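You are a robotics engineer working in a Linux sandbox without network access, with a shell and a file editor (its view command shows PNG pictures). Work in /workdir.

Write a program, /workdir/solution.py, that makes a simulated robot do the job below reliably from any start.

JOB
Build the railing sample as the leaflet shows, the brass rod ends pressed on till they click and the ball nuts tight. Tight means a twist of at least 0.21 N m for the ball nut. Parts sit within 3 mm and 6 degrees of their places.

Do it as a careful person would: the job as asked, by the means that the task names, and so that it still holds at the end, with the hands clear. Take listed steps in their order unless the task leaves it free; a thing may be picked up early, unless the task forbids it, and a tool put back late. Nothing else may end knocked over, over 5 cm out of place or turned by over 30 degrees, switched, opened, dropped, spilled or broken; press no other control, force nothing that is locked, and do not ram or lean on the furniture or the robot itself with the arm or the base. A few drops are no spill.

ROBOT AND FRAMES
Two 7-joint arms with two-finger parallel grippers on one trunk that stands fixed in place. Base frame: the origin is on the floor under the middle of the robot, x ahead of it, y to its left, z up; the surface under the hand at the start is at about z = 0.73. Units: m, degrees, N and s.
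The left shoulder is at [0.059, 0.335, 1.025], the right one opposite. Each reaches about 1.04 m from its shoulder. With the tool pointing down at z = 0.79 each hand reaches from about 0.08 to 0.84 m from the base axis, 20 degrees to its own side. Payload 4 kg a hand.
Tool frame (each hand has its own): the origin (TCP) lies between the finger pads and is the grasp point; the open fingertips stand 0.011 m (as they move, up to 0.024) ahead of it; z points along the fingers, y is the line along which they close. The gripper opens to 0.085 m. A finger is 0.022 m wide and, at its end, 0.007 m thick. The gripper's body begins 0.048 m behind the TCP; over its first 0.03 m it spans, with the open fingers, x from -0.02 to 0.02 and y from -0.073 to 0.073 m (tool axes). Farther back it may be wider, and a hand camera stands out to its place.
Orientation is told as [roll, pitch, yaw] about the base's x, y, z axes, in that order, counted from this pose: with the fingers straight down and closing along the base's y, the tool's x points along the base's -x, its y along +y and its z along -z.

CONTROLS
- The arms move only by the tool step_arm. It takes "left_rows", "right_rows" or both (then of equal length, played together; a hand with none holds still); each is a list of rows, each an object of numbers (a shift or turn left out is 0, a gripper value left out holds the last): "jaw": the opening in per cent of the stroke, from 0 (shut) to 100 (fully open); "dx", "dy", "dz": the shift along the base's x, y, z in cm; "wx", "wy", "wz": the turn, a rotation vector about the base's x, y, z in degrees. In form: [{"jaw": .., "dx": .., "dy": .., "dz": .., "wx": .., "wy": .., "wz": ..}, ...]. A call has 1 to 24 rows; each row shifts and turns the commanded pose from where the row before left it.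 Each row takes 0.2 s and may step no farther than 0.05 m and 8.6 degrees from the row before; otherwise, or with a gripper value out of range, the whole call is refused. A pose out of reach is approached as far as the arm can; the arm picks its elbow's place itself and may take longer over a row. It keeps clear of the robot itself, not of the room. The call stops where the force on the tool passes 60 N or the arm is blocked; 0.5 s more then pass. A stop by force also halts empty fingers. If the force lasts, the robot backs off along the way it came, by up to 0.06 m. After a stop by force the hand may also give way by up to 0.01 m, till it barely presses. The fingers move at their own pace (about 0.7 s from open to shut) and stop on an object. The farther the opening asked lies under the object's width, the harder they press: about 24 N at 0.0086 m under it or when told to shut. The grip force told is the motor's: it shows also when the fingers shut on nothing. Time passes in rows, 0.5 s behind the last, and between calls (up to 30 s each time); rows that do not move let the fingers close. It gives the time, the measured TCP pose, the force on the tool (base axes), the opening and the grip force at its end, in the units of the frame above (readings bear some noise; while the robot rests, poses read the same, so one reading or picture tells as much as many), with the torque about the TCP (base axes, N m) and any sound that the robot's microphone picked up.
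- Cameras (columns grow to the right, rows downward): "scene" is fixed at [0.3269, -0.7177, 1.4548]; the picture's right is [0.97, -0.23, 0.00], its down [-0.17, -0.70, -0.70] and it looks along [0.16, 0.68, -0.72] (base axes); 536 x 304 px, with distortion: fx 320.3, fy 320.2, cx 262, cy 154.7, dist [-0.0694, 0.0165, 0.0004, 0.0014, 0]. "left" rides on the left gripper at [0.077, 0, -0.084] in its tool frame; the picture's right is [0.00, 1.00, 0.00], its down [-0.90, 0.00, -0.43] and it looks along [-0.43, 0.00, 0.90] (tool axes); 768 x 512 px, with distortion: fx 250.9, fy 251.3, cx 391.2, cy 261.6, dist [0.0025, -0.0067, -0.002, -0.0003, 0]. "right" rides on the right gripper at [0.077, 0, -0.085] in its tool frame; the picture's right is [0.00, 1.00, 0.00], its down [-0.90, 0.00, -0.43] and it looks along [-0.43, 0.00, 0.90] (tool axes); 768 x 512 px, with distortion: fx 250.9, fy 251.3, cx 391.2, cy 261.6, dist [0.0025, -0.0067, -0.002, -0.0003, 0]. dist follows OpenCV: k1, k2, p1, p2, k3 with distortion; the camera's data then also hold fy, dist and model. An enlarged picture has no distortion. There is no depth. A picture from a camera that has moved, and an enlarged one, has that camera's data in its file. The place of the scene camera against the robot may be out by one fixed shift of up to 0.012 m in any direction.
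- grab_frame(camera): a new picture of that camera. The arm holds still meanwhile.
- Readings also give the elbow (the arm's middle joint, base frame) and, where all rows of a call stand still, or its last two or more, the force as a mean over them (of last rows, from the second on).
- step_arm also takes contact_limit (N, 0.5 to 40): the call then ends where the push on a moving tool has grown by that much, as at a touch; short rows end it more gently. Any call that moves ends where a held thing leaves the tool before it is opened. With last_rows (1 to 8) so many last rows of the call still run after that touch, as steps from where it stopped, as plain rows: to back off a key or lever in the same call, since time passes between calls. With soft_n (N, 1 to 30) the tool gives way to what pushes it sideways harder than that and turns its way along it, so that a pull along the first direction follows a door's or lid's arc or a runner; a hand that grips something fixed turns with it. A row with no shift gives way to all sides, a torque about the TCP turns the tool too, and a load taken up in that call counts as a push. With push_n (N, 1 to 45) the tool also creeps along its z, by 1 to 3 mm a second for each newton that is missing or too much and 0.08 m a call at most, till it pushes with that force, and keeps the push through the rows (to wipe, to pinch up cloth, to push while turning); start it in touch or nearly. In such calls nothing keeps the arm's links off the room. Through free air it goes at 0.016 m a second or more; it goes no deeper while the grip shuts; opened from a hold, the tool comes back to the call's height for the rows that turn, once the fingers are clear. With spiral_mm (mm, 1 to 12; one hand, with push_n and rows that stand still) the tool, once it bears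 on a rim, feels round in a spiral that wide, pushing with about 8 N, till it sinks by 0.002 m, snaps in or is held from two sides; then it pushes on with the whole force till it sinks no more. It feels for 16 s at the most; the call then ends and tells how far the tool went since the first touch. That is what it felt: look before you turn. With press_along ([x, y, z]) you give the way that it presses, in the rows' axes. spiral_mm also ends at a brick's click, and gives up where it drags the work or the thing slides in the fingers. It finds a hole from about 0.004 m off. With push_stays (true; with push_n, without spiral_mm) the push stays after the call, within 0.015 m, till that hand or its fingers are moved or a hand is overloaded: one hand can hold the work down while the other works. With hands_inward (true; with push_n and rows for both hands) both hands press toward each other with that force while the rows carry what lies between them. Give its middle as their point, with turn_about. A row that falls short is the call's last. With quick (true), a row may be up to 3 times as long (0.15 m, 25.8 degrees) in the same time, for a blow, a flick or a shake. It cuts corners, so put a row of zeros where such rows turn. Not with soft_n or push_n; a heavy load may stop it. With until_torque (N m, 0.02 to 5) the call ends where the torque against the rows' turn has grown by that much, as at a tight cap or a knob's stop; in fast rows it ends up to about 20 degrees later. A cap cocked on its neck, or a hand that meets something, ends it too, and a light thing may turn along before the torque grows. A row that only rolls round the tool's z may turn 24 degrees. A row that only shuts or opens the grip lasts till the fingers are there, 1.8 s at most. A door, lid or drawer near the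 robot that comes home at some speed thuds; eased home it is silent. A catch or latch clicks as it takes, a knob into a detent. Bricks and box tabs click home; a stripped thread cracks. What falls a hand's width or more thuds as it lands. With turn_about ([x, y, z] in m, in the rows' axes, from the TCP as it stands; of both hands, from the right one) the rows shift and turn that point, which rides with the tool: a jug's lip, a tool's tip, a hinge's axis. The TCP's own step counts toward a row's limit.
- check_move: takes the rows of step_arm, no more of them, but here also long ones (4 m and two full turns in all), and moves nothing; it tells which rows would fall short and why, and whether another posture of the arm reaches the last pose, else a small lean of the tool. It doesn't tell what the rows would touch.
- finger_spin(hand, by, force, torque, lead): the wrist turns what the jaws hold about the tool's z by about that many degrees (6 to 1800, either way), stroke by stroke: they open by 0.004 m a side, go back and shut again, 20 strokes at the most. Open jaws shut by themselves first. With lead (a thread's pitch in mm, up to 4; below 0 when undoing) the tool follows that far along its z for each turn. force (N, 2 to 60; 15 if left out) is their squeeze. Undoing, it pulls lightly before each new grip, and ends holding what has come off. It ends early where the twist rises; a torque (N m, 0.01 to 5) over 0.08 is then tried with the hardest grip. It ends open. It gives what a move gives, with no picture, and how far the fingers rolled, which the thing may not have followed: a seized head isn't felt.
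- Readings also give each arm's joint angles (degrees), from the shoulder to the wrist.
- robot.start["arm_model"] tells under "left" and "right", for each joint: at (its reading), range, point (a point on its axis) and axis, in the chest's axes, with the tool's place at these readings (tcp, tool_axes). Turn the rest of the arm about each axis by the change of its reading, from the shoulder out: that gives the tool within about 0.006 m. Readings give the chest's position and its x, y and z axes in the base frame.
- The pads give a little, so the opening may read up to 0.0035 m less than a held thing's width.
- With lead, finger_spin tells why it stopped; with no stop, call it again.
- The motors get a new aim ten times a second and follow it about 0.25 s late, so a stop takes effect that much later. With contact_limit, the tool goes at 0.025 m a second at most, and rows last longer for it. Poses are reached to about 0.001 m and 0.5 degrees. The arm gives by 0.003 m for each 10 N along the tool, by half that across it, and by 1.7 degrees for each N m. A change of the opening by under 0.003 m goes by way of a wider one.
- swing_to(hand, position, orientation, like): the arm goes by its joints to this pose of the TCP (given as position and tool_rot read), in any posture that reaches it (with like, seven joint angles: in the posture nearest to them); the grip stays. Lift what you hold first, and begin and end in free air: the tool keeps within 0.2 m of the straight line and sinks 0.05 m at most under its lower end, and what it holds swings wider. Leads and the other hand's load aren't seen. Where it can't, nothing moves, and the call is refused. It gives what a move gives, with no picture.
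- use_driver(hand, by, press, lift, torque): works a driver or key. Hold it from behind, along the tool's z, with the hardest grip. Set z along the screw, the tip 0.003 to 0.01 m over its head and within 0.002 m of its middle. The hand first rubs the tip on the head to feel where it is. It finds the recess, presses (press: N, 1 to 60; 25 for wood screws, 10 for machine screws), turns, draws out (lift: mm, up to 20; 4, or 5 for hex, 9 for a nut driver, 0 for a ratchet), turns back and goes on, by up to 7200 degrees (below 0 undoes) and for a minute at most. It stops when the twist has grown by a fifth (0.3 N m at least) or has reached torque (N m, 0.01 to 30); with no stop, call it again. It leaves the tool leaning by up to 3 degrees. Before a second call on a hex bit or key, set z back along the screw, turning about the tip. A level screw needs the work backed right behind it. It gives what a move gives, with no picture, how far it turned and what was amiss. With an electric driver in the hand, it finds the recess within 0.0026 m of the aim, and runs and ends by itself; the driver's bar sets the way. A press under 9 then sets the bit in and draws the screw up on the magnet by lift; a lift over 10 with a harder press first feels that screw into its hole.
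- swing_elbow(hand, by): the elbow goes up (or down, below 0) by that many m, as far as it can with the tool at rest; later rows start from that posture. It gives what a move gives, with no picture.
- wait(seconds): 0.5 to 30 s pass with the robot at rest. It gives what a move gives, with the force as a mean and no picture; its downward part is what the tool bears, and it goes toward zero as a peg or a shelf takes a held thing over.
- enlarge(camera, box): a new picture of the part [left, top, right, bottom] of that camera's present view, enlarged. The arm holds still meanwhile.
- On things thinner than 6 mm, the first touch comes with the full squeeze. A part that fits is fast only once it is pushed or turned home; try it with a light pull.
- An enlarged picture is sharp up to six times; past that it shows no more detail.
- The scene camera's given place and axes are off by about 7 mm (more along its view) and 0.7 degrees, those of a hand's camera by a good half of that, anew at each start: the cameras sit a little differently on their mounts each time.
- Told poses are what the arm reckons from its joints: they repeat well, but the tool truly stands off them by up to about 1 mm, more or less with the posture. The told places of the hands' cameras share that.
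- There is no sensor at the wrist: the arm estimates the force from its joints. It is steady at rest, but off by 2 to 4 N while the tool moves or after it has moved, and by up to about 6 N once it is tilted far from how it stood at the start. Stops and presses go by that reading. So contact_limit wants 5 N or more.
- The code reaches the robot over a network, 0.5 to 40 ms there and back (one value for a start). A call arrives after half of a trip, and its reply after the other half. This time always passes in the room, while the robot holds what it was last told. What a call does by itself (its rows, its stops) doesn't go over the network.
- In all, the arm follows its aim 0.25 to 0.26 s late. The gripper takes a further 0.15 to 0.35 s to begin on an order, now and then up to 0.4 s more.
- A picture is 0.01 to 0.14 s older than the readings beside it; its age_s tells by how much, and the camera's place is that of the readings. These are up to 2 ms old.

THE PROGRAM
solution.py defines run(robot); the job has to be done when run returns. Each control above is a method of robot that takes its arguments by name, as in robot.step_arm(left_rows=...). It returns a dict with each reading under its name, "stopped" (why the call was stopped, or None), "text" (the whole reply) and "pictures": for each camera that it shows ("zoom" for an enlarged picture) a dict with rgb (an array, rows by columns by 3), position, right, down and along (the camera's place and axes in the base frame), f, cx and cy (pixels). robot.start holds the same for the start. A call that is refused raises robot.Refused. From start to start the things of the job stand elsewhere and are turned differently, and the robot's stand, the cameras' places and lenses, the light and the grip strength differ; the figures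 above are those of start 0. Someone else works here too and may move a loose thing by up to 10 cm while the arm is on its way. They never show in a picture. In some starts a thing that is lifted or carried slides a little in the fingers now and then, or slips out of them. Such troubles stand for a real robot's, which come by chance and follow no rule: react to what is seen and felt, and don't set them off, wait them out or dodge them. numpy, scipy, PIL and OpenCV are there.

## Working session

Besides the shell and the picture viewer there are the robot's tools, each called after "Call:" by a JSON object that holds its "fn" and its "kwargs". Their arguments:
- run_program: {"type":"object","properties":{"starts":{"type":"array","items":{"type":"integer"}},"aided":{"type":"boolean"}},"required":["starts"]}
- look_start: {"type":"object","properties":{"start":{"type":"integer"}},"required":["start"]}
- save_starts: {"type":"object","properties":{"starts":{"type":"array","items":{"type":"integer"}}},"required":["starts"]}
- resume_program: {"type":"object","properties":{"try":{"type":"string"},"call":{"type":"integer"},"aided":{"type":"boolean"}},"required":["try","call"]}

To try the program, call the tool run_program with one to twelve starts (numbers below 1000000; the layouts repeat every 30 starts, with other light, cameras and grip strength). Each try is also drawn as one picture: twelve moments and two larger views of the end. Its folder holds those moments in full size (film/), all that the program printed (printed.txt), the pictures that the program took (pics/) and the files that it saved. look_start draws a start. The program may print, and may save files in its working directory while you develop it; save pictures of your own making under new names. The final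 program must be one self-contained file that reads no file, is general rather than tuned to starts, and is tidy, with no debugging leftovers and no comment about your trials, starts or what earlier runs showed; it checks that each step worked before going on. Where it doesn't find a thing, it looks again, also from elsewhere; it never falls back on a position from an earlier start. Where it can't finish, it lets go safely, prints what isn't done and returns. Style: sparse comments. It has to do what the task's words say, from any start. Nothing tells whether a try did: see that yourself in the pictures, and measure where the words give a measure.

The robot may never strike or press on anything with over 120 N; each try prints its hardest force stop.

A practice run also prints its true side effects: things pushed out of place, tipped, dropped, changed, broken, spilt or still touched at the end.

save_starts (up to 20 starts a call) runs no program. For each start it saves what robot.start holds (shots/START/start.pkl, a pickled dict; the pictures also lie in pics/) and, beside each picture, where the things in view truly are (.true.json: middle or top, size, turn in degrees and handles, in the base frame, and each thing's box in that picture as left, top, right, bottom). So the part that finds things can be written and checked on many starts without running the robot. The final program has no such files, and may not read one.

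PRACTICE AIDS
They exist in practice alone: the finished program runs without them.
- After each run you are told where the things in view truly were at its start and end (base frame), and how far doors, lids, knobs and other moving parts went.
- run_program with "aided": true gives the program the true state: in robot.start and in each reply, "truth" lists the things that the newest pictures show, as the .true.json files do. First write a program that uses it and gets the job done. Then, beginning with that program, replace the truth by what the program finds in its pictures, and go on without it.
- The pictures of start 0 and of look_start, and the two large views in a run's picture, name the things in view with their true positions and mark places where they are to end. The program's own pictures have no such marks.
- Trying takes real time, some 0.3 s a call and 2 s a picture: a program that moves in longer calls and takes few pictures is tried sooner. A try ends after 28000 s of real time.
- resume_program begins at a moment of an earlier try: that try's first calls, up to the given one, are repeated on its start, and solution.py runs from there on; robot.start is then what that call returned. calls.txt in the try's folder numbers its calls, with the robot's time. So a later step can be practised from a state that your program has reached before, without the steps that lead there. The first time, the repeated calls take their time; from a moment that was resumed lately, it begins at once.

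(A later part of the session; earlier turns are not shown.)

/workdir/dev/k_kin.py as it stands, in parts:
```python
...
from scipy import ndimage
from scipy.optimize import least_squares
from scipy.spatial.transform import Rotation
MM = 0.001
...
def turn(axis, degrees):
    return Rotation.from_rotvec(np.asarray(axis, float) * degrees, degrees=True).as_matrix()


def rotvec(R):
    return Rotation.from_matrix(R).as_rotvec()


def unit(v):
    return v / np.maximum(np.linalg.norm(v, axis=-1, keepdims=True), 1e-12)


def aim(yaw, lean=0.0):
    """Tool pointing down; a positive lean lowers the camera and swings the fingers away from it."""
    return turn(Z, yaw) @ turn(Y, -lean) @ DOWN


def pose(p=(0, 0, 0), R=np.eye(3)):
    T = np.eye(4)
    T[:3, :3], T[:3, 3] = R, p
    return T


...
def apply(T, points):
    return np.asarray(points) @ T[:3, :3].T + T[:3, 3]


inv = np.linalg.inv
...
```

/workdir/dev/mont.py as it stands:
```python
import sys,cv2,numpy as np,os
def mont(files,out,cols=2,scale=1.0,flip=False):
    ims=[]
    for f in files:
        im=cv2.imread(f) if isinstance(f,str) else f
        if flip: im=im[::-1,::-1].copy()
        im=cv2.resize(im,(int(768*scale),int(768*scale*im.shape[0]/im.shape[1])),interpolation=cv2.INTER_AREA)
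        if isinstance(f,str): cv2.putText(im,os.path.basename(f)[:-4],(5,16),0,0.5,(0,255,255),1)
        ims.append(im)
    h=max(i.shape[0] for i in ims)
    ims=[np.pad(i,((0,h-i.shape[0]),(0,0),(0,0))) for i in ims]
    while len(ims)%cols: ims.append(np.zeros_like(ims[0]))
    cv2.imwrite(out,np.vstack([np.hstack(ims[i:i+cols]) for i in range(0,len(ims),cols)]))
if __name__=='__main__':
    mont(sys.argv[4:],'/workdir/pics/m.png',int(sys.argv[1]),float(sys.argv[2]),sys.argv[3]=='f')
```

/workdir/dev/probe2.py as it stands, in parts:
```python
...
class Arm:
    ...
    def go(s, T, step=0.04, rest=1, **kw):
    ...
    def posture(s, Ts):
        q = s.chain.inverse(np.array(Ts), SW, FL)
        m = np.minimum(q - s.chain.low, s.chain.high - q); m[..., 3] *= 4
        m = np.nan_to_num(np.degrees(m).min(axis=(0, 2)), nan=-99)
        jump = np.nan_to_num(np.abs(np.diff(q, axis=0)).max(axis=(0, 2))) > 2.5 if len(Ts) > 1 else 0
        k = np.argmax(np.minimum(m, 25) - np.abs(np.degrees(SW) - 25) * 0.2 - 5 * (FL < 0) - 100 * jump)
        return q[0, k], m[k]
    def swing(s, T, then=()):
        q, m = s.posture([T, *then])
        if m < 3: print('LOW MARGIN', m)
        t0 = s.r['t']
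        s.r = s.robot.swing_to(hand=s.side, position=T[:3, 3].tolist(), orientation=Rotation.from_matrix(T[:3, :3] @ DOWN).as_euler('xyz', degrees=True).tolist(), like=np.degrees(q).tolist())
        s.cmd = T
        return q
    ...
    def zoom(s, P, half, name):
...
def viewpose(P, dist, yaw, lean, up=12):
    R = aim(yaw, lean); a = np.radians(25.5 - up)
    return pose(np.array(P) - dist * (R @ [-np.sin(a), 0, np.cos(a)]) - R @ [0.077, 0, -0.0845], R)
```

```bash
cd /workdir/dev; cat > t_ba.py <<'EOF'
exec(open('/workdir/dev/k_kin.py').read())
import pickle,sys,itertools,time
def cam(p):
    M=Rotation.from_matrix(np.array([p['right'],p['down'],p['along']]).T).as_matrix()
    return pose(p['position'],M)
for side in ('left','right'):
    pics=[pickle.load(open(f'/workdir/runs/006_start1/{side}{k}.pkl','rb')) for k in range(15)]
    print('told mount'); 
    ms=np.array([np.r_[(inv(p['T'])@cam(p))[:3,3]*1000,np.degrees(rotvec((inv(p['T'])@cam(p))[:3,:3]))] for p in pics]); print(ms.mean(0).round(2),ms.std(0).round(3))
    sift=cv2.SIFT_create(1500,contrastThreshold=0.01)
    F=[]
    for p in pics:
        g=cv2.cvtColor(p['rgb'],cv2.COLOR_RGB2GRAY); k,d=sift.detectAndCompute(g,None)
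        u=np.array([x.pt for x in k]); F.append((np.c_[(u-[p['cx'],p['cy']])/p['f'],np.ones(len(u))],d))
    Cs=np.array([cam(p) for p in pics])
    I,J,A,B=[],[],[],[]
    for i,j in itertools.combinations(range(15),2):
        for m,n in cv2.BFMatcher().knnMatch(F[i][1],F[j][1],k=2):
            if m.distance<0.7*n.distance: I.append(i);J.append(j);A.append(F[i][0][m.queryIdx]);B.append(F[j][0][m.trainIdx])
    I,J,A,B=map(np.array,(I,J,A,B))
    def res(x,per=False,sel=slice(None),plane=False):
        D=pose(x[:3]*MM,Rotation.from_rotvec(x[3:6]*0.003).as_matrix()); C=Cs@D
        if per: C=C.copy(); C[:,:3,3]+=x[8:].reshape(-1,3)*MM
        s=np.array([1+x[6]*1e-3]*2+[1])
        def onp(K,V):
            d=np.einsum('nij,nj->ni',C[K,:3,:3],V*s); return C[K,:3,3]+d*((0.742+x[7]*MM-C[K,2,3])/d[:,2])[:,None]
        return (onp(I[sel],A[sel])-onp(J[sel],B[sel]))[:,:2]/MM
    x=np.zeros(8); sel=np.linalg.norm(res(x),axis=1)<25
    for sc in (3,1,.5):
        x=least_squares(lambda x:res(x,sel=sel).ravel(),x,loss='cauchy',f_scale=sc).x
    sel=np.linalg.norm(res(x),axis=1)<2
    print(side,len(I),sel.sum(),x.round(2),np.median(np.abs(res(x,sel=sel))))
    y=least_squares(lambda y:np.r_[res(y,True,sel).ravel(),y[8:]*0.3],np.r_[x,np.zeros(45)],loss='cauchy',f_scale=.3).x
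    print(y[:8].round(2),np.median(np.abs(res(y,True,sel)))); print(y[8:].reshape(-1,3).round(2).T); print(np.bincount(np.r_[I[sel],J[sel]]))
EOF
time python3 t_ba.py; cd ../runs/006_start1;  python3 ../../dev/mont.py 3 0.55 n left0.png left2.png left7.png right9.png right12.png right_z.png
```

```text
told mount
[ 7.681e+01  4.000e-02 -8.464e+01 -1.999e+01 -2.000e+01  8.841e+01] [0.288 0.325 0.206 0.086 0.083 0.04 ]
left 3596 679 [-1.000e-02 -1.860e+00  2.370e+00 -1.190e+00 -3.800e-01 -8.100e-01
 -1.222e+01  1.168e+01] 0.4347837275817945
[ 1.7000e-01 -4.5790e+01  2.0864e+02  6.6880e+01  2.1000e-01 -2.3500e+00
 -9.9999e+02  1.8450e+01] 0.00021901511559896392
[[-0.14  0.31 -1.11 -0.09 -0.24  0.19  0.2  -0.45  0.08 -0.18  0.12  0.23
   0.08  0.14  0.23]
 [ 0.02 -0.06  0.04  0.61 -0.47  0.34 -0.2   0.14 -0.33  0.66  0.42 -0.09
  -0.25 -0.23 -0.34]
 [-0.03  0.02  0.07  0.02  0.11 -0.04  0.18 -0.18  0.09 -0.04 -0.21  0.01
  -0.01 -0.02  0.02]]
[101  89  92 107  75 108  43  28  95  34  60 127 160 113 126]
told mount
[ 7.680e+01 -2.000e-02 -8.478e+01 -1.998e+01 -1.998e+01  8.841e+01] [0.539 0.519 0.217 0.07  0.077 0.026]
right 2871 473 [  1.62  -0.45  -2.04   0.14  -0.9   -1.57 -11.51  11.12] 0.46436488640061446
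[ 2.4000e-01 -7.4890e+01  3.5074e+02 -1.4300e+00  2.5000e-01 -3.6800e+00
 -1.7340e+01  1.8760e+01] 0.0013766607078746773
[[ 1.070e+00  2.000e-01  5.300e-01 -3.800e-01 -4.400e-01  3.900e-01
  -5.200e-01 -2.700e-01  7.500e-01  6.000e-02 -3.300e-01  1.400e-01
   5.080e+00 -7.500e-01 -5.630e+00]
 [ 1.500e-01 -1.400e-01 -8.100e-01  7.700e-01  8.000e-02 -1.500e-01
  -1.230e+00  1.800e-01  6.000e-02  4.200e-01  7.800e-01 -4.590e+00
  -1.600e-01  5.070e+00 -4.000e-01]
 [-1.000e-01 -1.200e-01 -1.700e-01 -1.900e-01  2.600e-01  2.800e-01
  -7.000e-01 -2.800e-01  3.300e-01 -2.000e-02  7.300e-01  8.011e+01
   8.027e+01  7.937e+01  7.988e+01]]
[ 68  67  34  74  55  92  35  19  59  50  44 117 102  58  72]
real	0m12.616s
user	0m21.562s
sys	0m0.766s
```

View /workdir/pics/m.png

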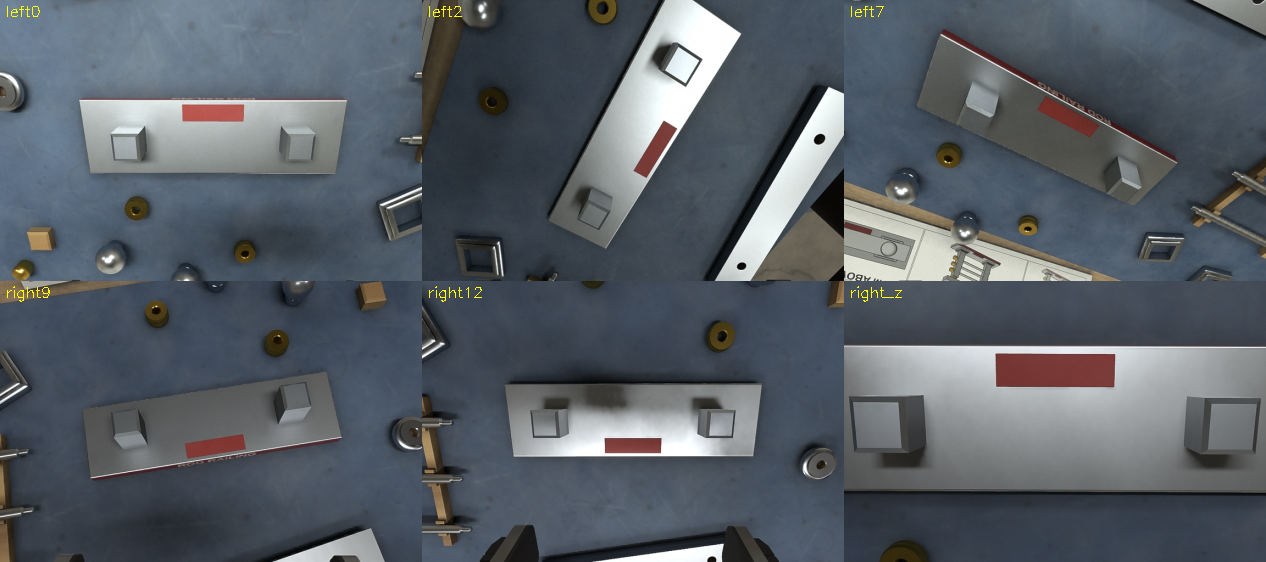

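```bash
cd /workdir/dev; cat > k_vis.py <<'EOF'


def ring(radius, z, n=48):
    a = np.linspace(0, 2 * np.pi, n, endpoint=False)
    return np.c_[radius * np.cos(a), radius * np.sin(a), np.full(n, z)]


def rect(hx, hy, z, x=0.0, y=0.0):
    return np.array([[x + hx, y + hy, z], [x - hx, y + hy, z], [x - hx, y - hy, z], [x + hx, y - hy, z]], float)


def loop(points):
    return np.stack([points, np.roll(points, -1, axis=0)], axis=1)


def lathe(*profile):
    return np.vstack([ring(r, z) for r, z in profile])


def prism(*levels):
    """Edges of a stack of like polygons."""
    return np.vstack([loop(p) for p in levels] + [np.stack(pair, axis=1) for pair in zip(levels, levels[1:])])


def hidden(planes, eye, points):
    """Which points the convex body hides from the eye."""
    a = planes[:, :3] @ eye + planes[:, 3]
    b = points @ planes[:, :3].T + planes[:, 3]
    t = a / np.where(a == b, 1e-12, a - b)
    enter = np.where((a > 0) & (b <= 0), t, 0).max(axis=1)
    leave = np.where((a <= 0) & (b > 0), t, 1).min(axis=1)
    return ~((a > 0) & (b > 0)).any(axis=1) & (enter < leave)


class Shape:
    """A part in mm: convex bodies seen by their outline, convex blocks seen by their edges, and marks."""

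    def __init__(self, bodies=(), blocks=(), marks=()):
        self.bodies = [np.asarray(b) * MM for b in bodies]
        self.marks = np.vstack([np.empty((0, 2, 3)), *blocks, *marks]) * MM
        solids = self.bodies + [b.reshape(-1, 3) * MM for b in blocks]
        self.planes = [np.unique(ConvexHull(s).equations.round(7), axis=0) + [0, 0, 0, 0.15 * MM] for s in solids]
        corners = np.vstack(solids)
        self.low, self.high = corners.min(axis=0), corners.max(axis=0)
        self.middle = (self.low + self.high) / 2
        self.corners = np.array(np.meshgrid(*zip(self.low, self.high))).reshape(3, -1).T

    def hides(self, eye, points):
        return np.any([hidden(planes, eye, points) for planes in self.planes], axis=0)

    def contour(self, eye, count):
        """Points and tangents along what shows from the eye, in the part's frame."""
        segments = [self.marks]
        for body in self.bodies:
            ahead = unit(body.mean(axis=0) - eye)
            side = unit(np.cross(ahead, np.eye(3)[np.argmin(np.abs(ahead))]))
            rays = (body - eye) @ np.array([side, np.cross(ahead, side), ahead]).T
            hull = cv2.convexHull((1000 * rays[:, :2] / rays[:, 2:]).astype(np.float32), returnPoints=False)
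            segments.append(loop(body[hull.ravel()]))
        a, b = np.vstack(segments).swapaxes(0, 1)
        lengths = np.linalg.norm(unit(b - eye) - unit(a - eye), axis=1)
        ends = np.cumsum(lengths)
        at = (np.arange(count) + 0.5) / count * ends[-1]
        k = np.searchsorted(ends, at)
        points = b[k] + (a - b)[k] * ((ends[k] - at) / lengths[k])[:, None]
        shown = ~self.hides(eye, points)
        return points[shown], unit(b - a)[k][shown]


def sample(image, uv):
    uv = uv.astype(np.float32)
    flat = uv.reshape(len(uv), -1, 2)
    values = cv2.remap(image, flat[..., 0], flat[..., 1], cv2.INTER_LINEAR, borderMode=cv2.BORDER_REPLICATE)
    return values.reshape(uv.shape[:-1] + image.shape[2:])


class View:
    """An undistorted picture, its camera pose and the things that may stand in its way."""

    def __init__(self, picture, mount=np.eye(4), blockers=()):
        axes = Rotation.from_matrix(np.array([picture['right'], picture['down'], picture['along']]).T).as_matrix()
        self.told = pose(picture['position'], axes)
        self.T = self.told @ mount
        self.f, self.centre = picture['f'], np.array([picture['cx'], picture['cy']])
        self.rgb = np.ascontiguousarray(picture['rgb'])
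        self.size = np.array(self.rgb.shape[1::-1])
        self.blockers = list(blockers)
        self.tone = cv2.GaussianBlur(np.sqrt(self.rgb.astype(np.float32) + 8), (0, 0), 1.0)
        gx, gy = (cv2.Sobel(self.tone, cv2.CV_32F, *d, scale=1 / 8) for d in ((1, 0), (0, 1)))
        power = (gx ** 2 + gy ** 2).sum(axis=2)
        self.grain = float(np.sqrt(np.percentile(power, 40))) + 0.005
        doubled = np.dstack([(gx ** 2 - gy ** 2).sum(axis=2), 2 * (gx * gy).sum(axis=2)])
        self.edges = doubled / (power + (4 * self.grain) ** 2)[..., None]

    @property
    def eye(self):
        return self.T[:3, 3]

    def pixels(self, local):
        return self.centre + self.f * local[..., :2] / np.maximum(local[..., 2:], 1e-3)

    def project(self, points):
        return self.pixels(apply(inv(self.T), points))

    def on_level(self, uv, z):
        rays = np.c_[(np.reshape(uv, (-1, 2)) - self.centre) / self.f, np.ones(np.size(uv) // 2)] @ self.T[:3, :3].T
        return self.eye + rays * ((z - self.eye[2]) / np.minimum(rays[:, 2], -1e-3))[:, None]

    def shows(self, points, border=3):
        uv = self.project(points)
        shown = ((uv > border) & (uv < self.size - 1 - border)).all(axis=1)
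        for shape, T in self.blockers:
            shown &= ~shape.hides(apply(inv(T), self.eye), apply(inv(T), points))
        return shown

    def outline(self, shape, T, count):
        """The shown points of a part's contour, their normals in the picture, and the share that shows."""
        points, tangents = shape.contour(apply(inv(T), self.eye), count)
        shown = self.shows(apply(T, points))
        points, tangents = points[shown], tangents[shown]
        along = unit(self.project(apply(T, points + tangents * 0.1 * MM)) - self.project(apply(T, points)))
        return points, along[:, ::-1] * [1, -1], shown.mean() if len(shown) else 0.0

    def scale(self, point):
        return self.f / max(apply(inv(self.T), point)[2], 0.02)

    def match(self, shape, T, reach, count=400):
        """For points of the contour, the nearest clear edge across it."""
        points, normals, _ = self.outline(shape, T, count)
        if not len(points):
            return points, normals, np.empty(0), np.empty(0)
        uv = self.project(apply(T, points))
        wide = max(reach * self.scale(apply(T, shape.middle)), 2.0)
        steps = np.arange(-np.ceil(wide) - 2, np.ceil(wide) + 3)
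        line = uv[:, None] + steps[:, None] * normals[:, None]
        along = (normals[:, ::-1] * [-1, 1])[:, None]
        profile = sum(sample(self.tone, line + k * along) for k in (-2, 0, 2)) / 3
        slope = np.linalg.norm(profile[:, 2:] - profile[:, :-2], axis=2) / 2
        before, here, after = slope[:, :-2], slope[:, 1:-1], slope[:, 2:]
        clear = here ** 2 / (here ** 2 + (4 * self.grain) ** 2)
        merit = clear * here ** 0.2 * np.exp(-(steps[2:-2] / wide) ** 2) * ((here >= before) & (here > after))
        k = (np.arange(len(uv)), merit.argmax(axis=1))
        offset = steps[2:-2][k[1]] + np.clip(0.5 * (after[k] - before[k]) / np.maximum(2 * here[k] - before[k] - after[k], 1e-6), -1, 1)
        return points, normals, (uv * normals).sum(axis=1) + offset, clear[k] * (merit[k] > 0)

    def agreement(self, shape, T, shifts=np.zeros((1, 3)), blur=0.4 * MM, count=240):
        """How well edges in the picture run along the contour, for each shift of the part, and how much of it shows."""
        points, normals, share = self.outline(shape, T, count)
        if len(points) < 8:
            return np.zeros(len(shifts)), 0.0
        sigma = round(max(blur * self.scale(apply(T, shape.middle)), 0.5) * 2) / 2
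        if sigma not in self.blurred:
            self.blurred[sigma] = cv2.GaussianBlur(self.edges, (0, 0), sigma) * np.sqrt(1 + (sigma / 2) ** 2)
        R = self.T[:3, :3]
        local = ((apply(T, points) - self.eye) @ R).astype(np.float32) + (shifts @ R).astype(np.float32)[:, None]
        doubled = np.c_[normals[:, 0] ** 2 - normals[:, 1] ** 2, 2 * normals[:, 0] * normals[:, 1]]
        found = sample(self.blurred[sigma], self.pixels(local))
        return np.einsum('spk,pk->s', found, doubled.astype(np.float32)) / len(points), share


def nudge(x):
    return pose(x[:3], Rotation.from_rotvec(x[3:6]).as_matrix())


def adjust(views, shape, model, sigma, reaches):
    """Robust fit of a contour; model(x) gives the part's pose and the views' poses, sigma how free each x is."""
    x = np.zeros(len(sigma))
    for reach in reaches:
        T, cameras = model(x * sigma)
        for view, camera in zip(views, cameras):
            view.T = camera
        matches = [view.match(shape, T, reach) for view in views]
        scales = [view.scale(apply(T, shape.middle)) * reach / 4 for view in views]
        weight = np.concatenate([m[3] for m in matches])

        def misfit(x):
            T, cameras = model(x * sigma)
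            return np.concatenate([((view.pixels(apply(inv(camera) @ T, points)) * normals).sum(axis=1) - target) / scale
                                   for view, camera, scale, (points, normals, target, _) in zip(views, cameras, scales, matches)])

        r = misfit(x)
        J = np.array([(misfit(x + d) - r) / 1e-3 for d in 1e-3 * np.eye(len(x))]).T
        step = np.zeros(len(x))
        for k in range(8):
            w = 0.1 * weight / (1 + (r + J @ step) ** 2 / (9 if k < 2 else 1)) ** (1 if k < 5 else 2)
            step = -np.linalg.solve(J.T @ (w[:, None] * J) + np.eye(len(x)), J.T @ (w * r) + x)
        x = x + step
    near = np.abs(r + J @ step) < 1.5
    return x * sigma, float((weight * near).sum() / max(len(weight), 1))
EOF
sed -i 's/^from scipy.optimize import least_squares/from scipy.spatial import ConvexHull/' k_kin.py
sed -i 's/        self.edges = doubled \/ (power + (4 \* self.grain) \*\* 2)\[..., None\]/&\n        self.blurred = {}/' k_vis.py
cat > dv.py <<'EOF'
import sys, pickle, time
sys.path.insert(0,'/workdir/dev')
from mont import mont
for f in ('k_kin','k_vis'): exec(open(f'/workdir/dev/{f}.py').read())
np.set_printoptions(precision=3,suppress=True,linewidth=180)
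def draw(view,items,crop=None,count=600):
    im=view.rgb[:,:,::-1].copy(); im=(255*(im/255.)**0.75).astype('u1')
    k=1
    if crop is not None:
        uv=view.project(crop); lo,hi=uv.min(0),uv.max(0); c=(lo+hi)/2; h=max((hi-lo)[0]/1.5,(hi-lo)[1])*0.6
        k=256/h; o=c-[1.5*h,h]
        im=cv2.warpAffine(im,np.array([[k,0,-o[0]*k],[0,k,-o[1]*k]]),(768,512),flags=cv2.INTER_CUBIC)
    else: o=np.zeros(2)
    for shape,T in items:
        p,n,_=view.outline(shape,T,count)
        for u in (view.project(apply(T,p))-o)*k: cv2.circle(im,tuple(np.round(u*16).astype(int).tolist()),12,(0,255,0),-1,cv2.LINE_AA,4)
    return im
EOF
cat > t_cal.py <<'EOF'
exec(open('/workdir/dev/dv.py').read())
def plate(hx=35,hy=125,sp=12.7,H=35,ch=2,lx=-25,lhx=8,lhy=30,ly=0,d=75,lz=.4):
    return Shape(blocks=[prism(rect(sp,sp,0,0,s*d),rect(sp,sp,H-ch,0,s*d),rect(sp-ch,sp-ch,H,0,s*d)) for s in (1,-1)]+[prism(rect(hx,hy,-10),rect(hx,hy,0))],marks=[loop(rect(lhx,lhy,lz,lx,ly))])
ims=[]
out={}
for side in ('left','right'):
    V=[View(pickle.load(open(f'/workdir/runs/006_start1/{side}{k}.pkl','rb'))) for k in list(range(15))+['_z']]
    S=plate(); T0=pose([0.528,0.06,0.752])
    def model(x): return T0@nudge(x[6:12]),[v.told@nudge(x) for v in V]
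    t=time.time()
    x,q=adjust(V,S,model,np.r_[[5*MM]*3,[0.01]*3,[5*MM]*3,1e-3,1e-3,0.02],np.array([8,6,4,3,2,1.5,1,1])*MM)
    print(side,x[:3]/MM,np.degrees(x[3:6]),x[6:9]/MM,np.degrees(x[9:]),q,time.time()-t)
    T,C=model(x); out[side]=(nudge(x),T)
    for v,c in zip(V,C):
        y,q=adjust([v],S,lambda y:(pose(y[:3])@T,[c]),np.array([2,2,2])*MM,np.array([2,1,1])*MM); print(y/MM,round(q,2),end='; ')
    print()
    ims+=[draw(V[k],[(S,T)],apply(T,c)) for k,c in ((7,rect(.035,.035,.01,0,.085)),(15,rect(.035,.05,0,0,-.03)))]
mont(ims,'/workdir/pics/m.png',2,0.9)
pickle.dump(out,open('/tmp/cal1.pkl','wb'))
EOF
python3 t_cal.py
```

```text
left [-0.934 -3.708 12.66 ] [-0.297  0.057  0.113] [ 1.219 -0.399  3.607] [-0.015  0.037 -0.247] 0.349111944437027 0.263946533203125
[ 0.347 -0.2   -0.909] 0.44; [ 0.214  1.    -1.017] 0.4; [ 0.539 -0.967  0.061] 0.42; [-0.338 -0.326 -1.155] 0.43; [-0.049 -0.161 -0.467] 0.41; [-0.887 -0.383  2.547] 0.47; [ 0.959 -0.246 -2.076] 0.48; [-0.318  0.228 -0.101] 0.4; [0.022 0.06  0.237] 0.37; [ 0.722 -0.232 -1.807] 0.41; [ 0.29  -0.324  1.265] 0.37; [-0.219 -0.124  0.397] 0.45; [-0.034  0.079  0.903] 0.38; [-0.099  0.033  0.146] 0.43; [-0.223 -0.191  0.166] 0.39; [ 0.04  -0.04   0.612] 0.42; 
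right [ 1.769 -3.405  7.158] [-0.301 -0.199 -0.055] [ 0.754 -0.588  3.197] [-0.008  0.006 -0.201] 0.35271915793418884 0.33130860328674316
[ 0.128  0.017 -1.088] 0.57; [-0.897 -0.099  2.68 ] 0.45; [-0.036 -0.189  0.024] 0.34; [-0.411 -0.063  0.067] 0.33; [ 0.135 -0.819  0.446] 0.46; [-0.885 -0.336  2.973] 0.44; [-0.149  0.065 -0.359] 0.42; [0.11  0.773 0.194] 0.42; [ 0.15  -0.602 -0.988] 0.45; [ 0.222 -0.06  -0.738] 0.42; [ 0.121 -0.297 -0.565] 0.51; [-0.568  0.074  0.348] 0.42; [0.02  0.286 0.76 ] 0.41; [-0.423  0.209  0.779] 0.43; [-0.564  0.549  0.838] 0.42; [-0.08   0.671  0.568] 0.46; 
```

View /workdir/pics/m.png

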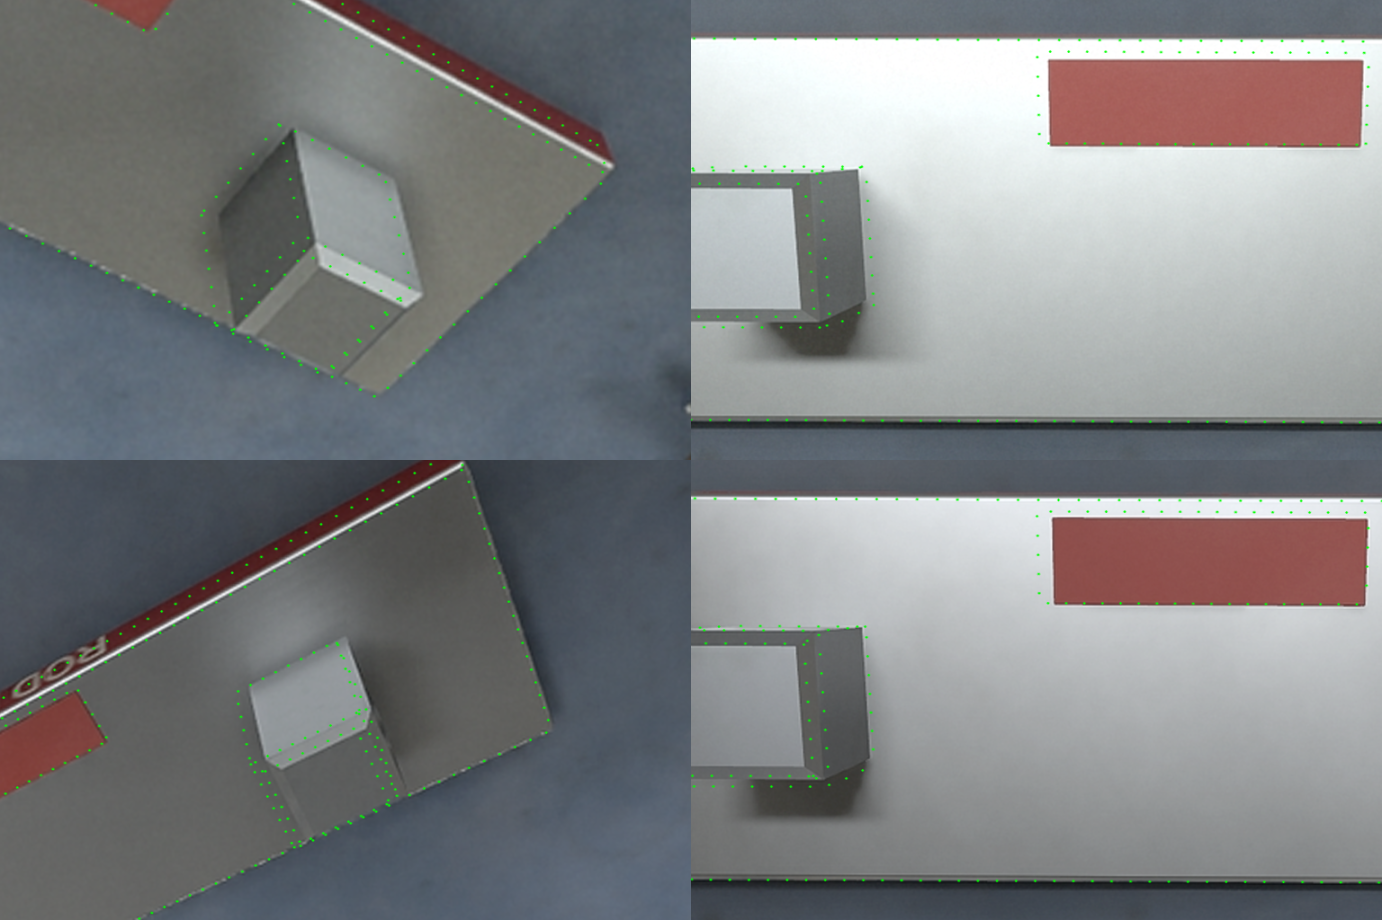

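```bash
cd /workdir/dev; cat >> dv.py <<'EOF'
def verts(S): return np.vstack([S.marks.reshape(-1,3)]+S.bodies)
def locate_on(S,points):
    """for every point: two vertex indices and a fraction (dev only)"""
    Vv=verts(S); nm=len(S.marks)
    pairs=[np.arange(2*nm).reshape(-1,2)]+S._hulls
    P=np.vstack(pairs); a,b=Vv[P[:,0]],Vv[P[:,1]]; d=b-a
    t=np.clip(np.einsum('nsk,sk->ns',points[:,None]-a,d)/np.maximum((d*d).sum(1),1e-14),0,1)
    e=np.linalg.norm(a+t[...,None]*d-points[:,None],axis=2); k=e.argmin(1)
    return P[k],t[np.arange(len(k)),k]
def hulls(S,eye):
    off=2*len(S.marks); out=[]
    for body in S.bodies:
        ahead = unit(body.mean(axis=0) - eye)
        side = unit(np.cross(ahead, np.eye(3)[np.argmin(np.abs(ahead))]))
        rays = (body - eye) @ np.array([side, np.cross(ahead, side), ahead]).T
        h = cv2.convexHull((1000 * rays[:, :2] / rays[:, 2:]).astype(np.float32), returnPoints=False).ravel()+off
        out.append(np.c_[h,np.roll(h,-1)]); off+=len(body)
    S._hulls=out
def fitdims(views,make,dims,model,sigma,reaches,dsig=2.0,count=700):
    names=list(dims); d0=np.array([dims[n] for n in names],float); n=len(sigma)
    sig=np.r_[sigma,np.ones(len(d0))*dsig]; x=np.zeros(len(sig))
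    for reach in reaches:
        d=d0+(x*sig)[n:]; S=make(**dict(zip(names,d))); V0=verts(S)
        dV=np.array([(verts(make(**dict(zip(names,d+e*0.01))))-V0)/0.01 for e in np.eye(len(d))])
        Ts,Cs=model((x*sig)[:n]); M=[]
        if np.ndim(Ts)==2: Ts=[Ts]*len(views)
        for v,c,T in zip(views,Cs,Ts):
            v.T=c; m=v.match(S,T,reach,count); hulls(S,apply(inv(T),v.eye)); M.append(m+locate_on(S,m[0])+(v.scale(apply(T,S.middle))*reach/4,))
        wt=np.concatenate([m[3] for m in M])
        def mis(x):
            Ts,Cs=model((x*sig)[:n]); Vv=V0+np.einsum('d,dvk->vk',d0+(x*sig)[n:]-d,dV)
            if np.ndim(Ts)==2: Ts=[Ts]*len(views)
            return np.concatenate([((v.pixels(apply(inv(c)@T,Vv[P[:,0]]*(1-t[:,None])+Vv[P[:,1]]*t[:,None]))*nr).sum(1)-tg)/s for v,c,T,(p,nr,tg,w,P,t,s) in zip(views,Cs,Ts,M)])
        r=mis(x); J=np.array([(mis(x+e)-r)/1e-3 for e in 1e-3*np.eye(len(x))]).T; st=np.zeros(len(x))
        for k in range(8):
            w=0.3*wt/(1+(r+J@st)**2/(9 if k<2 else 1))**(1 if k<5 else 2)
            st=-np.linalg.solve(J.T@(w[:,None]*J)+np.eye(len(x)),J.T@(w*r)+x)
        x=x+st
    return (x*sig)[:n],dict(zip(names,np.round(d0+(x*sig)[n:],2).tolist())),float((wt*(np.abs(r+J@st)<1.5)).mean())
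EOF
cat > t_cal.py <<'EOF'
exec(open('/workdir/dev/dv.py').read())
def plate(hx=35,hy=125,sp=12.7,H=35,ch=2,cz=2,lx=-25,lhx=8,lhy=30,ly=0,d=75,lz=.4,th=10):
    return Shape(blocks=[prism(rect(sp,sp,0,0,s*d),rect(sp,sp,H-cz,0,s*d),rect(sp-ch,sp-ch,H,0,s*d)) for s in (1,-1)]+[prism(rect(hx,hy,-th),rect(hx,hy,0))],marks=[loop(rect(lhx,lhy,lz,lx,ly))])
V=[View(pickle.load(open(f'/workdir/runs/006_start1/{side}{k}.pkl','rb'))) for side in ('left','right') for k in list(range(15))+['_z']]
T0=pose([0.528,0.06,0.754])
def model(x): return T0@nudge(x[12:18]),[v.told@nudge(x[6*(i//16):]) for i,v in enumerate(V)]
sig=np.r_[[4*MM]*3,[0.01]*3,[4*MM]*3,[0.01]*3,[5*MM]*3,1e-3,1e-3,0.02]
dims=dict(hx=35,hy=123,sp=12.3,H=35,ch=2.5,cz=3,lx=-24,lhx=7.5,lhy=28,ly=0,d=75,lz=.4,th=10)
x,dims,q=fitdims(V,plate,dims,model,sig,np.array([8,6,5,4,3,3,2,2,1.5,1,1])*MM)
print(x[:3]/MM,np.degrees(x[3:6]),x[6:9]/MM,np.degrees(x[9:12]),x[12:15]/MM,np.degrees(x[15:]),dims,q)
T,C=model(x); S=plate(**dims)
for v,c in zip(V,C):
    y,q=adjust([v],S,lambda y:(pose(y[:3])@T,[c]),np.array([2,2,2])*MM,np.array([2,1,1])*MM); print((y/MM).round(1),round(q,2),end='; ')
ims=[draw(V[k],[(S,T)],apply(T,c)) for k,c in ((7,rect(.035,.035,.01,0,.085)),(15,rect(.035,.05,0,0,-.03)))]
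mont(ims,'/workdir/pics/m.png',2,0.9)
EOF
python3 t_cal.py
```

```text
[-0.345 -1.571  1.032] [-0.333 -0.041  0.047] [ 0.25   1.05  -4.407] [ 0.057  0.058 -0.188] [ 0.735  0.142 -0.252] [-0.099 -0.091 -0.099] {'hx': 36.81, 'hy': 128.86, 'sp': 12.58, 'H': 38.24, 'ch': 2.46, 'cz': 2.19, 'lx': -25.0, 'lhx': 8.0, 'lhy': 29.96, 'ly': 0.01, 'd': 79.96, 'lz': 1.01, 'th': 0.06} 0.6284886002540588
[ 0.1 -0.1 -0.2] 0.79; [ 0.2 -0.1  0.2] 0.91; [ 0.4  0.1 -0.1] 0.8; [ 0.3 -0.1 -0.2] 0.72; [0.2 0.  0.1] 0.84; [-0.   0.1  0.2] 0.93; [0.  0.2 0.6] 0.77; [-1.3 -0.7  2.1] 0.57; [ 0.3  0.  -0. ] 0.92; [ 0.  -0.3  0.3] 0.72; [0.3 0.3 0.6] 0.87; [0.1 0.4 0.2] 0.85; [ 0.3 -0.   0.2] 0.83; [0.3 0.  0.1] 0.92; [ 0.1  0.  -0.1] 0.87; [0.3 0.1 0.5] 0.92; [-0.7 -0.2 -0.1] 0.72; [-0.6 -0.2 -0.1] 0.96; [-0.4  0.1  0.1] 0.81; [-0.5 -0.2 -0.4] 0.75; [-0.3 -0.4 -0.2] 0.81; [-0.2  0.1 -0.1] 0.78; [-1.  -0.9  1.1] 0.53; [-1.3  0.6  1.5] 0.68; [-0.5  0.1 -0. ] 0.87; [-0.4 -0.2  0.7] 0.75; [-0.3  0.3 -0.8] 0.64; [-0.1  0.3 -0.1] 0.88; [-0.4  0.5 -0. ] 0.73; [-0.9  0.2 -0.1] 0.86; [-0.2  0.  -0.1] 0.87; [-0.   0.1  0.4] 0.94; 
```

View /workdir/pics/m.png

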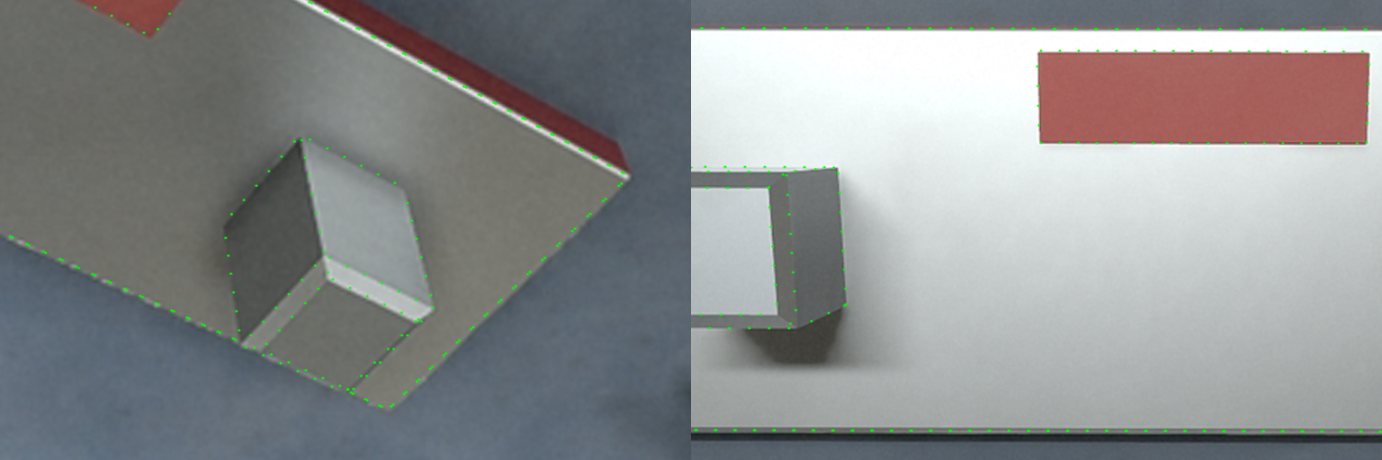

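```bash
cd /workdir/dev
cat > p4.py <<'EOF'
def run(robot):
    L, R = Arm(robot, 'left'), Arm(robot, 'right')
    def shots(A, name, P, half, views):
        k = 0
        for dist, yaw, lean in views:
            T = viewpose(P, dist, yaw, lean)
            H = pose([*T[:2, 3], max(T[2, 3], 1.02)], T[:3, :3])
            if A.posture([H, T])[1] < 3: print('skip', name, yaw, lean); continue
            A.swing(H, [T]); A.go(T, rest=4)
            A.zoom(P, half, f'{name}{k}'); k += 1
            A.go(H)
    L.swing(pose([0.3, 0.6, 1.1], aim(90)))
    shots(R, 'post', [0.395, -0.261, 0.85], 0.11, [(0.33, -180, 35), (0.33, -140, 35), (0.33, -90, 40), (0.33, 90, 30), (0.33, 60, 40)])
    shots(R, 'washer', [0.483, -0.14, 0.755], 0.025, [(0.2, -90, 0), (0.2, -150, 35), (0.2, -60, 40)])
    shots(R, 'nut', [0.663, -0.056, 0.763], 0.03, [(0.22, -90, 0), (0.24, 0, 35), (0.24, -30, 45), (0.24, 40, 40)])
    shots(R, 'neck', [0.608, -0.025, 0.749], 0.022, [(0.2, -90, 0), (0.22, 0, 35), (0.22, -30, 45), (0.22, 40, 40)])
    shots(R, 'end', [0.69, -0.17, 0.752], 0.022, [(0.2, -90, 0), (0.22, 0, 35), (0.22, -30, 45), (0.22, -70, 40)])
    R.swing(pose([0.3, -0.6, 1.1], aim(-90)))
    shots(L, 'cover', [0.638, 0.397, 0.749], 0.04, [(0.2, 90, -10), (0.22, 0, 25), (0.22, 45, 40), (0.22, 100, 45)])
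    shots(L, 'rail', [0.357, 0.047, 0.755], 0.1, [(0.28, 0, -10), (0.28, 180, 10), (0.3, 200, 30), (0.3, 270, 20), (0.3, 90, 20)])
    shots(L, 'rod', [0.467, 0.348, 0.759], 0.09, [(0.25, 0, -10), (0.25, 180, 10), (0.28, 200, 30), (0.3, 270, 20), (0.3, 90, 20)])
EOF
cat k_kin.py probe2.py p4.py > ../solution.py
```

```text
(no output)
```

Call:
{"fn": "run_program", "kwargs": {"starts": [1], "aided": true}}

```text
start 1: the program ran to its end; ended at 269 s after 122 calls; force stops 0; side effects: none; picture: runs/007_start1/film.png
truly, at the start (base frame, m): square post middle [0.539, -0.325, 0.843], turned 37.0 degrees; square cover middle [0.614, 0.278, 0.749], turned -64.0 degrees; brass neck middle [0.608, -0.025, 0.749], turned -26.0 degrees; stepped washer middle [0.483, -0.14, 0.754], turned -90.0 degrees; square post middle [0.395, -0.261, 0.843], turned -6.0 degrees; square cover middle [0.638, 0.397, 0.749], turned 100.0 degrees; brass neck middle [0.664, 0.098, 0.749], turned 0.0 degrees; stepped washer middle [0.483, -0.21, 0.754], turned -90.0 degrees; handrail middle [0.357, 0.047, 0.752], turned 99.0 degrees; cross rod middle [0.407, 0.348, 0.759], turned 0.0 degrees; cross rod middle [0.467, 0.348, 0.759], turned 0.0 degrees; cross rod middle [0.527, 0.348, 0.759], turned 0.0 degrees; ball nut middle [0.695, 0.027, 0.763], turned -59.0 degrees; ball nut middle [0.663, -0.056, 0.763], turned -116.0 degrees; brass rod end middle [0.365, -0.311, 0.752], turned -109.0 degrees; brass rod end middle [0.69, -0.17, 0.752], turned -77.0 degrees
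truly, at the end (base frame, m): square post middle [0.539, -0.325, 0.843], turned 37.0 degrees; square cover middle [0.614, 0.278, 0.749], turned -64.0 degrees; brass neck middle [0.608, -0.025, 0.749], turned -26.0 degrees; stepped washer middle [0.483, -0.14, 0.754], turned -90.0 degrees; square post middle [0.395, -0.261, 0.843], turned -6.0 degrees; square cover middle [0.638, 0.397, 0.749], turned 100.0 degrees; brass neck middle [0.664, 0.098, 0.749], turned 0.0 degrees; stepped washer middle [0.483, -0.21, 0.754], turned -90.0 degrees; handrail middle [0.357, 0.047, 0.752], turned 99.0 degrees; cross rod middle [0.407, 0.348, 0.759], turned 0.0 degrees; cross rod middle [0.467, 0.348, 0.759], turned 0.0 degrees; cross rod middle [0.527, 0.348, 0.759], turned 0.0 degrees; ball nut middle [0.695, 0.027, 0.763], turned -59.0 degrees; ball nut middle [0.663, -0.056, 0.763], turned -116.0 degrees; brass rod end middle [0.365, -0.311, 0.752], turned -109.0 degrees; brass rod end middle [0.69, -0.17, 0.752], turned -77.0 degrees
skip post -180 35
skip post -140 35
skip washer -150 35
skip rod 200 30
```

```bash
cd /workdir/dev; cat > t_dims.py <<'EOF'
exec(open('/workdir/dev/dv.py').read())
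import glob
MOUNT={'left':nudge(np.r_[np.array([-0.345,-1.571,1.032])*MM,np.radians([-0.333,-0.041,0.047])]),'right':nudge(np.r_[np.array([0.25,1.05,-4.407])*MM,np.radians([0.057,0.058,-0.188])])}
def load(n):
    out=[]
    for f in sorted(glob.glob(f'/workdir/runs/007_start1/{n}?.pkl')):
        p=pickle.load(open(f,'rb')); out.append(View(p,MOUNT[p['side']]))
    return out
def hole(z,r,x): return loop(ring(r,0,24)[:,[2,0,1]]+[x,0,z])
def post(h=14.8,H=150,top=202,sr=3.9,h0=45,h1=85,h2=125,r=5.5):
    return Shape(bodies=[lathe((sr,H),(sr,top-.8),(sr-.8,top))],blocks=[prism(rect(h,h,0),rect(h,h,H))],marks=[hole(z,r,s*h) for z in (h0,h1,h2) for s in (1,-1)])
def washer(R=18,a=4.5,b=6.5,rb=16.3,r=13,H=9,hole=5):
    return Shape(bodies=[lathe((R,0),(R,a),(rb,b)),lathe((r,b),(r,H))],marks=[loop(ring(hole,H)),loop(ring(r,H)),loop(ring(r,b))])
def nut(R=17,c=25,r=10.5,H=9):
    return Shape(bodies=[lathe(*[(R*np.sin(a),c+R*np.cos(a)) for a in np.linspace(0.05,2.6,18)]),lathe((r,0),(r,H))])
def neck(R=12.5,r=11,a=3.5,H=14,hole=4.5,ch=5.2):
    m=(R*.75+r*.25)
    return Shape(bodies=[lathe((r,z),(m,z+a/2),(R,z+a),(m,z+1.5*a),(r,z+2*a)) for z in (0,H-2*a)],marks=[loop(ring(ch,H)),loop(ring(hole,H-.7))])
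def end(R=10,a=13,r1=8.3,z1=17,r2=5,z2=20,H=21,r0=9.3):
    return Shape(bodies=[lathe((r0,0),(R,1),(R,a),(r1,z1),(r2,z2),(.5,H))])
def cover(R=26,a=7,r=21.5,b=10,H=14,t=18,hole=15.7):
    return Shape(blocks=[prism(rect(R,R,0),rect(R,R,a)),prism(rect(r,r,b),rect(t,t,H))],marks=[loop(rect(hole,hole,H))])
def rail(hx=125,hy=20,H=20,d=80,r=5):
    return Shape(blocks=[prism(rect(hx,hy,0),rect(hx,hy,H))],marks=[loop(ring(r,H)+[s*d,0,0]) for s in (1,-1)])
def rod(r=5,R=9,a=0,b=2,c=5.5,rc=3,L=188,pin=3,P=199.5):
    return Shape(bodies=[lathe((R,-a),(R,-b),(rc,-c)),lathe((r,-a),(r,L)),lathe((pin,L),(pin,P))])
import inspect
ims=[]
for n,f,p,R in [('post',post,[.395,-.261,.742],turn(Z,-6)),('washer',washer,[.483,-.14,.75],np.eye(3)),('nut',nut,[.663,-.056,.742],np.eye(3)),('neck',neck,[.608,-.025,.742],np.eye(3)),('end',end,[.69,-.17,.742],np.eye(3)),('cover',cover,[.638,.397,.742],turn(Z,100)),('rail',rail,[.357,.047,.742],turn(Z,99)),('rod',rod,[.467,.445,.759],turn(X,90))]:
    if len(sys.argv)>1 and n not in sys.argv[1:]: continue
    V=load(n); C=[v.T for v in V]; T0=pose(p,R)
    dims={k:v.default for k,v in inspect.signature(f).parameters.items()}
    def model(x): return [pose(x[:3]+x[6+3*i:9+3*i])@T0@pose(R=Rotation.from_rotvec(R.T@x[3:6]).as_matrix()) for i in range(len(V))],C
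    x,dims,q=fitdims(V,f,dims,model,np.r_[2*MM,2*MM,(1 if n=='rod' else .05)*MM,1e-4,1e-4,.02,np.ones(3*len(V))*.1*MM],np.array([5,4,3,3,2,2,1.5,1,1] if n in('post','rail','rod') else [2,2,1.5,1.5,1,1,.7])*MM,1.0)
    print(n,x[:3]/MM,np.degrees(x[5]).round(2),dims,round(q,2),(x[6:]/MM).round(1))
    Ts,_=model(x); S=f(**dims)
    for k in (0,len(V)-1): ims.append(draw(V[k],[(S,Ts[k])],apply(Ts[k],S.corners),300))
mont(ims,'/workdir/pics/m.png',4,0.5)
EOF
python3 t_dims.py
```

```text
post [ 0.214  0.186 -0.01 ] -0.4 {'h': 14.7, 'H': 150.02, 'top': 202.5, 'sr': 3.51, 'h0': 44.85, 'h1': 84.91, 'h2': 124.97, 'r': 4.58} 0.56 [-0.1  0.  -0.   0.1 -0.   0.   0.  -0.  -0. ]
washer [-0.236  0.137  0.024] 0.08 {'R': 17.91, 'a': 6.79, 'b': 7.32, 'rb': 16.3, 'r': 13.48, 'H': 9.73, 'hole': 5.36} 0.78 [-0.2 -0.  -0.   0.2  0.   0.1]
nut [0.061 0.258 0.049] -0.21 {'R': 16.95, 'c': 26.14, 'r': 9.96, 'H': 8.97} 0.8 [-0.3 -0.  -0.   0.1 -0.1  0.2  0.1  0.1  0.2  0.  -0.  -0.1]
neck [0.052 0.085 0.138] 0.0 {'R': 12.9, 'r': 11.64, 'a': 3.59, 'H': 14.72, 'hole': 4.5, 'ch': 5.35} 0.91 [-0.4 -0.1  0.   0.1  0.1  0.2  0.1 -0.   0.2  0.2  0.   0.2]
end [-0.157  0.271  0.114] 0.17 {'R': 9.94, 'a': 15.65, 'r1': 8.02, 'z1': 19.78, 'r2': 5.0, 'z2': 20.0, 'H': 21.0, 'r0': 8.22} 0.81 [-0.3  0.1 -0.   0.2 -0.   0.2  0.1  0.   0.2 -0.1 -0.1  0.1]
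cover [ 0.363  0.335 -0.009] -0.01 {'R': 26.03, 'a': 8.99, 'r': 21.74, 'b': 10.67, 'H': 14.01, 't': 18.16, 'hole': 15.54} 0.61 [-0.2 -0.  -0.  -0.   0.1  0.   0.  -0.   0.   0.2 -0.  -0.1]
rail [0.79  0.084 0.011] -0.07 {'hx': 124.59, 'hy': 19.91, 'H': 19.56, 'd': 80.07, 'r': 5.32} 0.93 [-0.1 -0.1 -0.   0.1  0.1 -0.1 -0.1 -0.   0.1 -0.1 -0.   0.   0.2  0.   0. ]
rod [ 0.931 -0.511 -2.145] -0.17 {'r': 4.59, 'R': 9.07, 'a': 1.82, 'b': 1.66, 'c': 5.33, 'rc': 2.78, 'L': 189.09, 'pin': 0.84, 'P': 199.84} 0.64 [-0.1 -0.  -0.   0.1 -0.  -0.1 -0.1 -0.  -0.   0.   0.   0.1]
```

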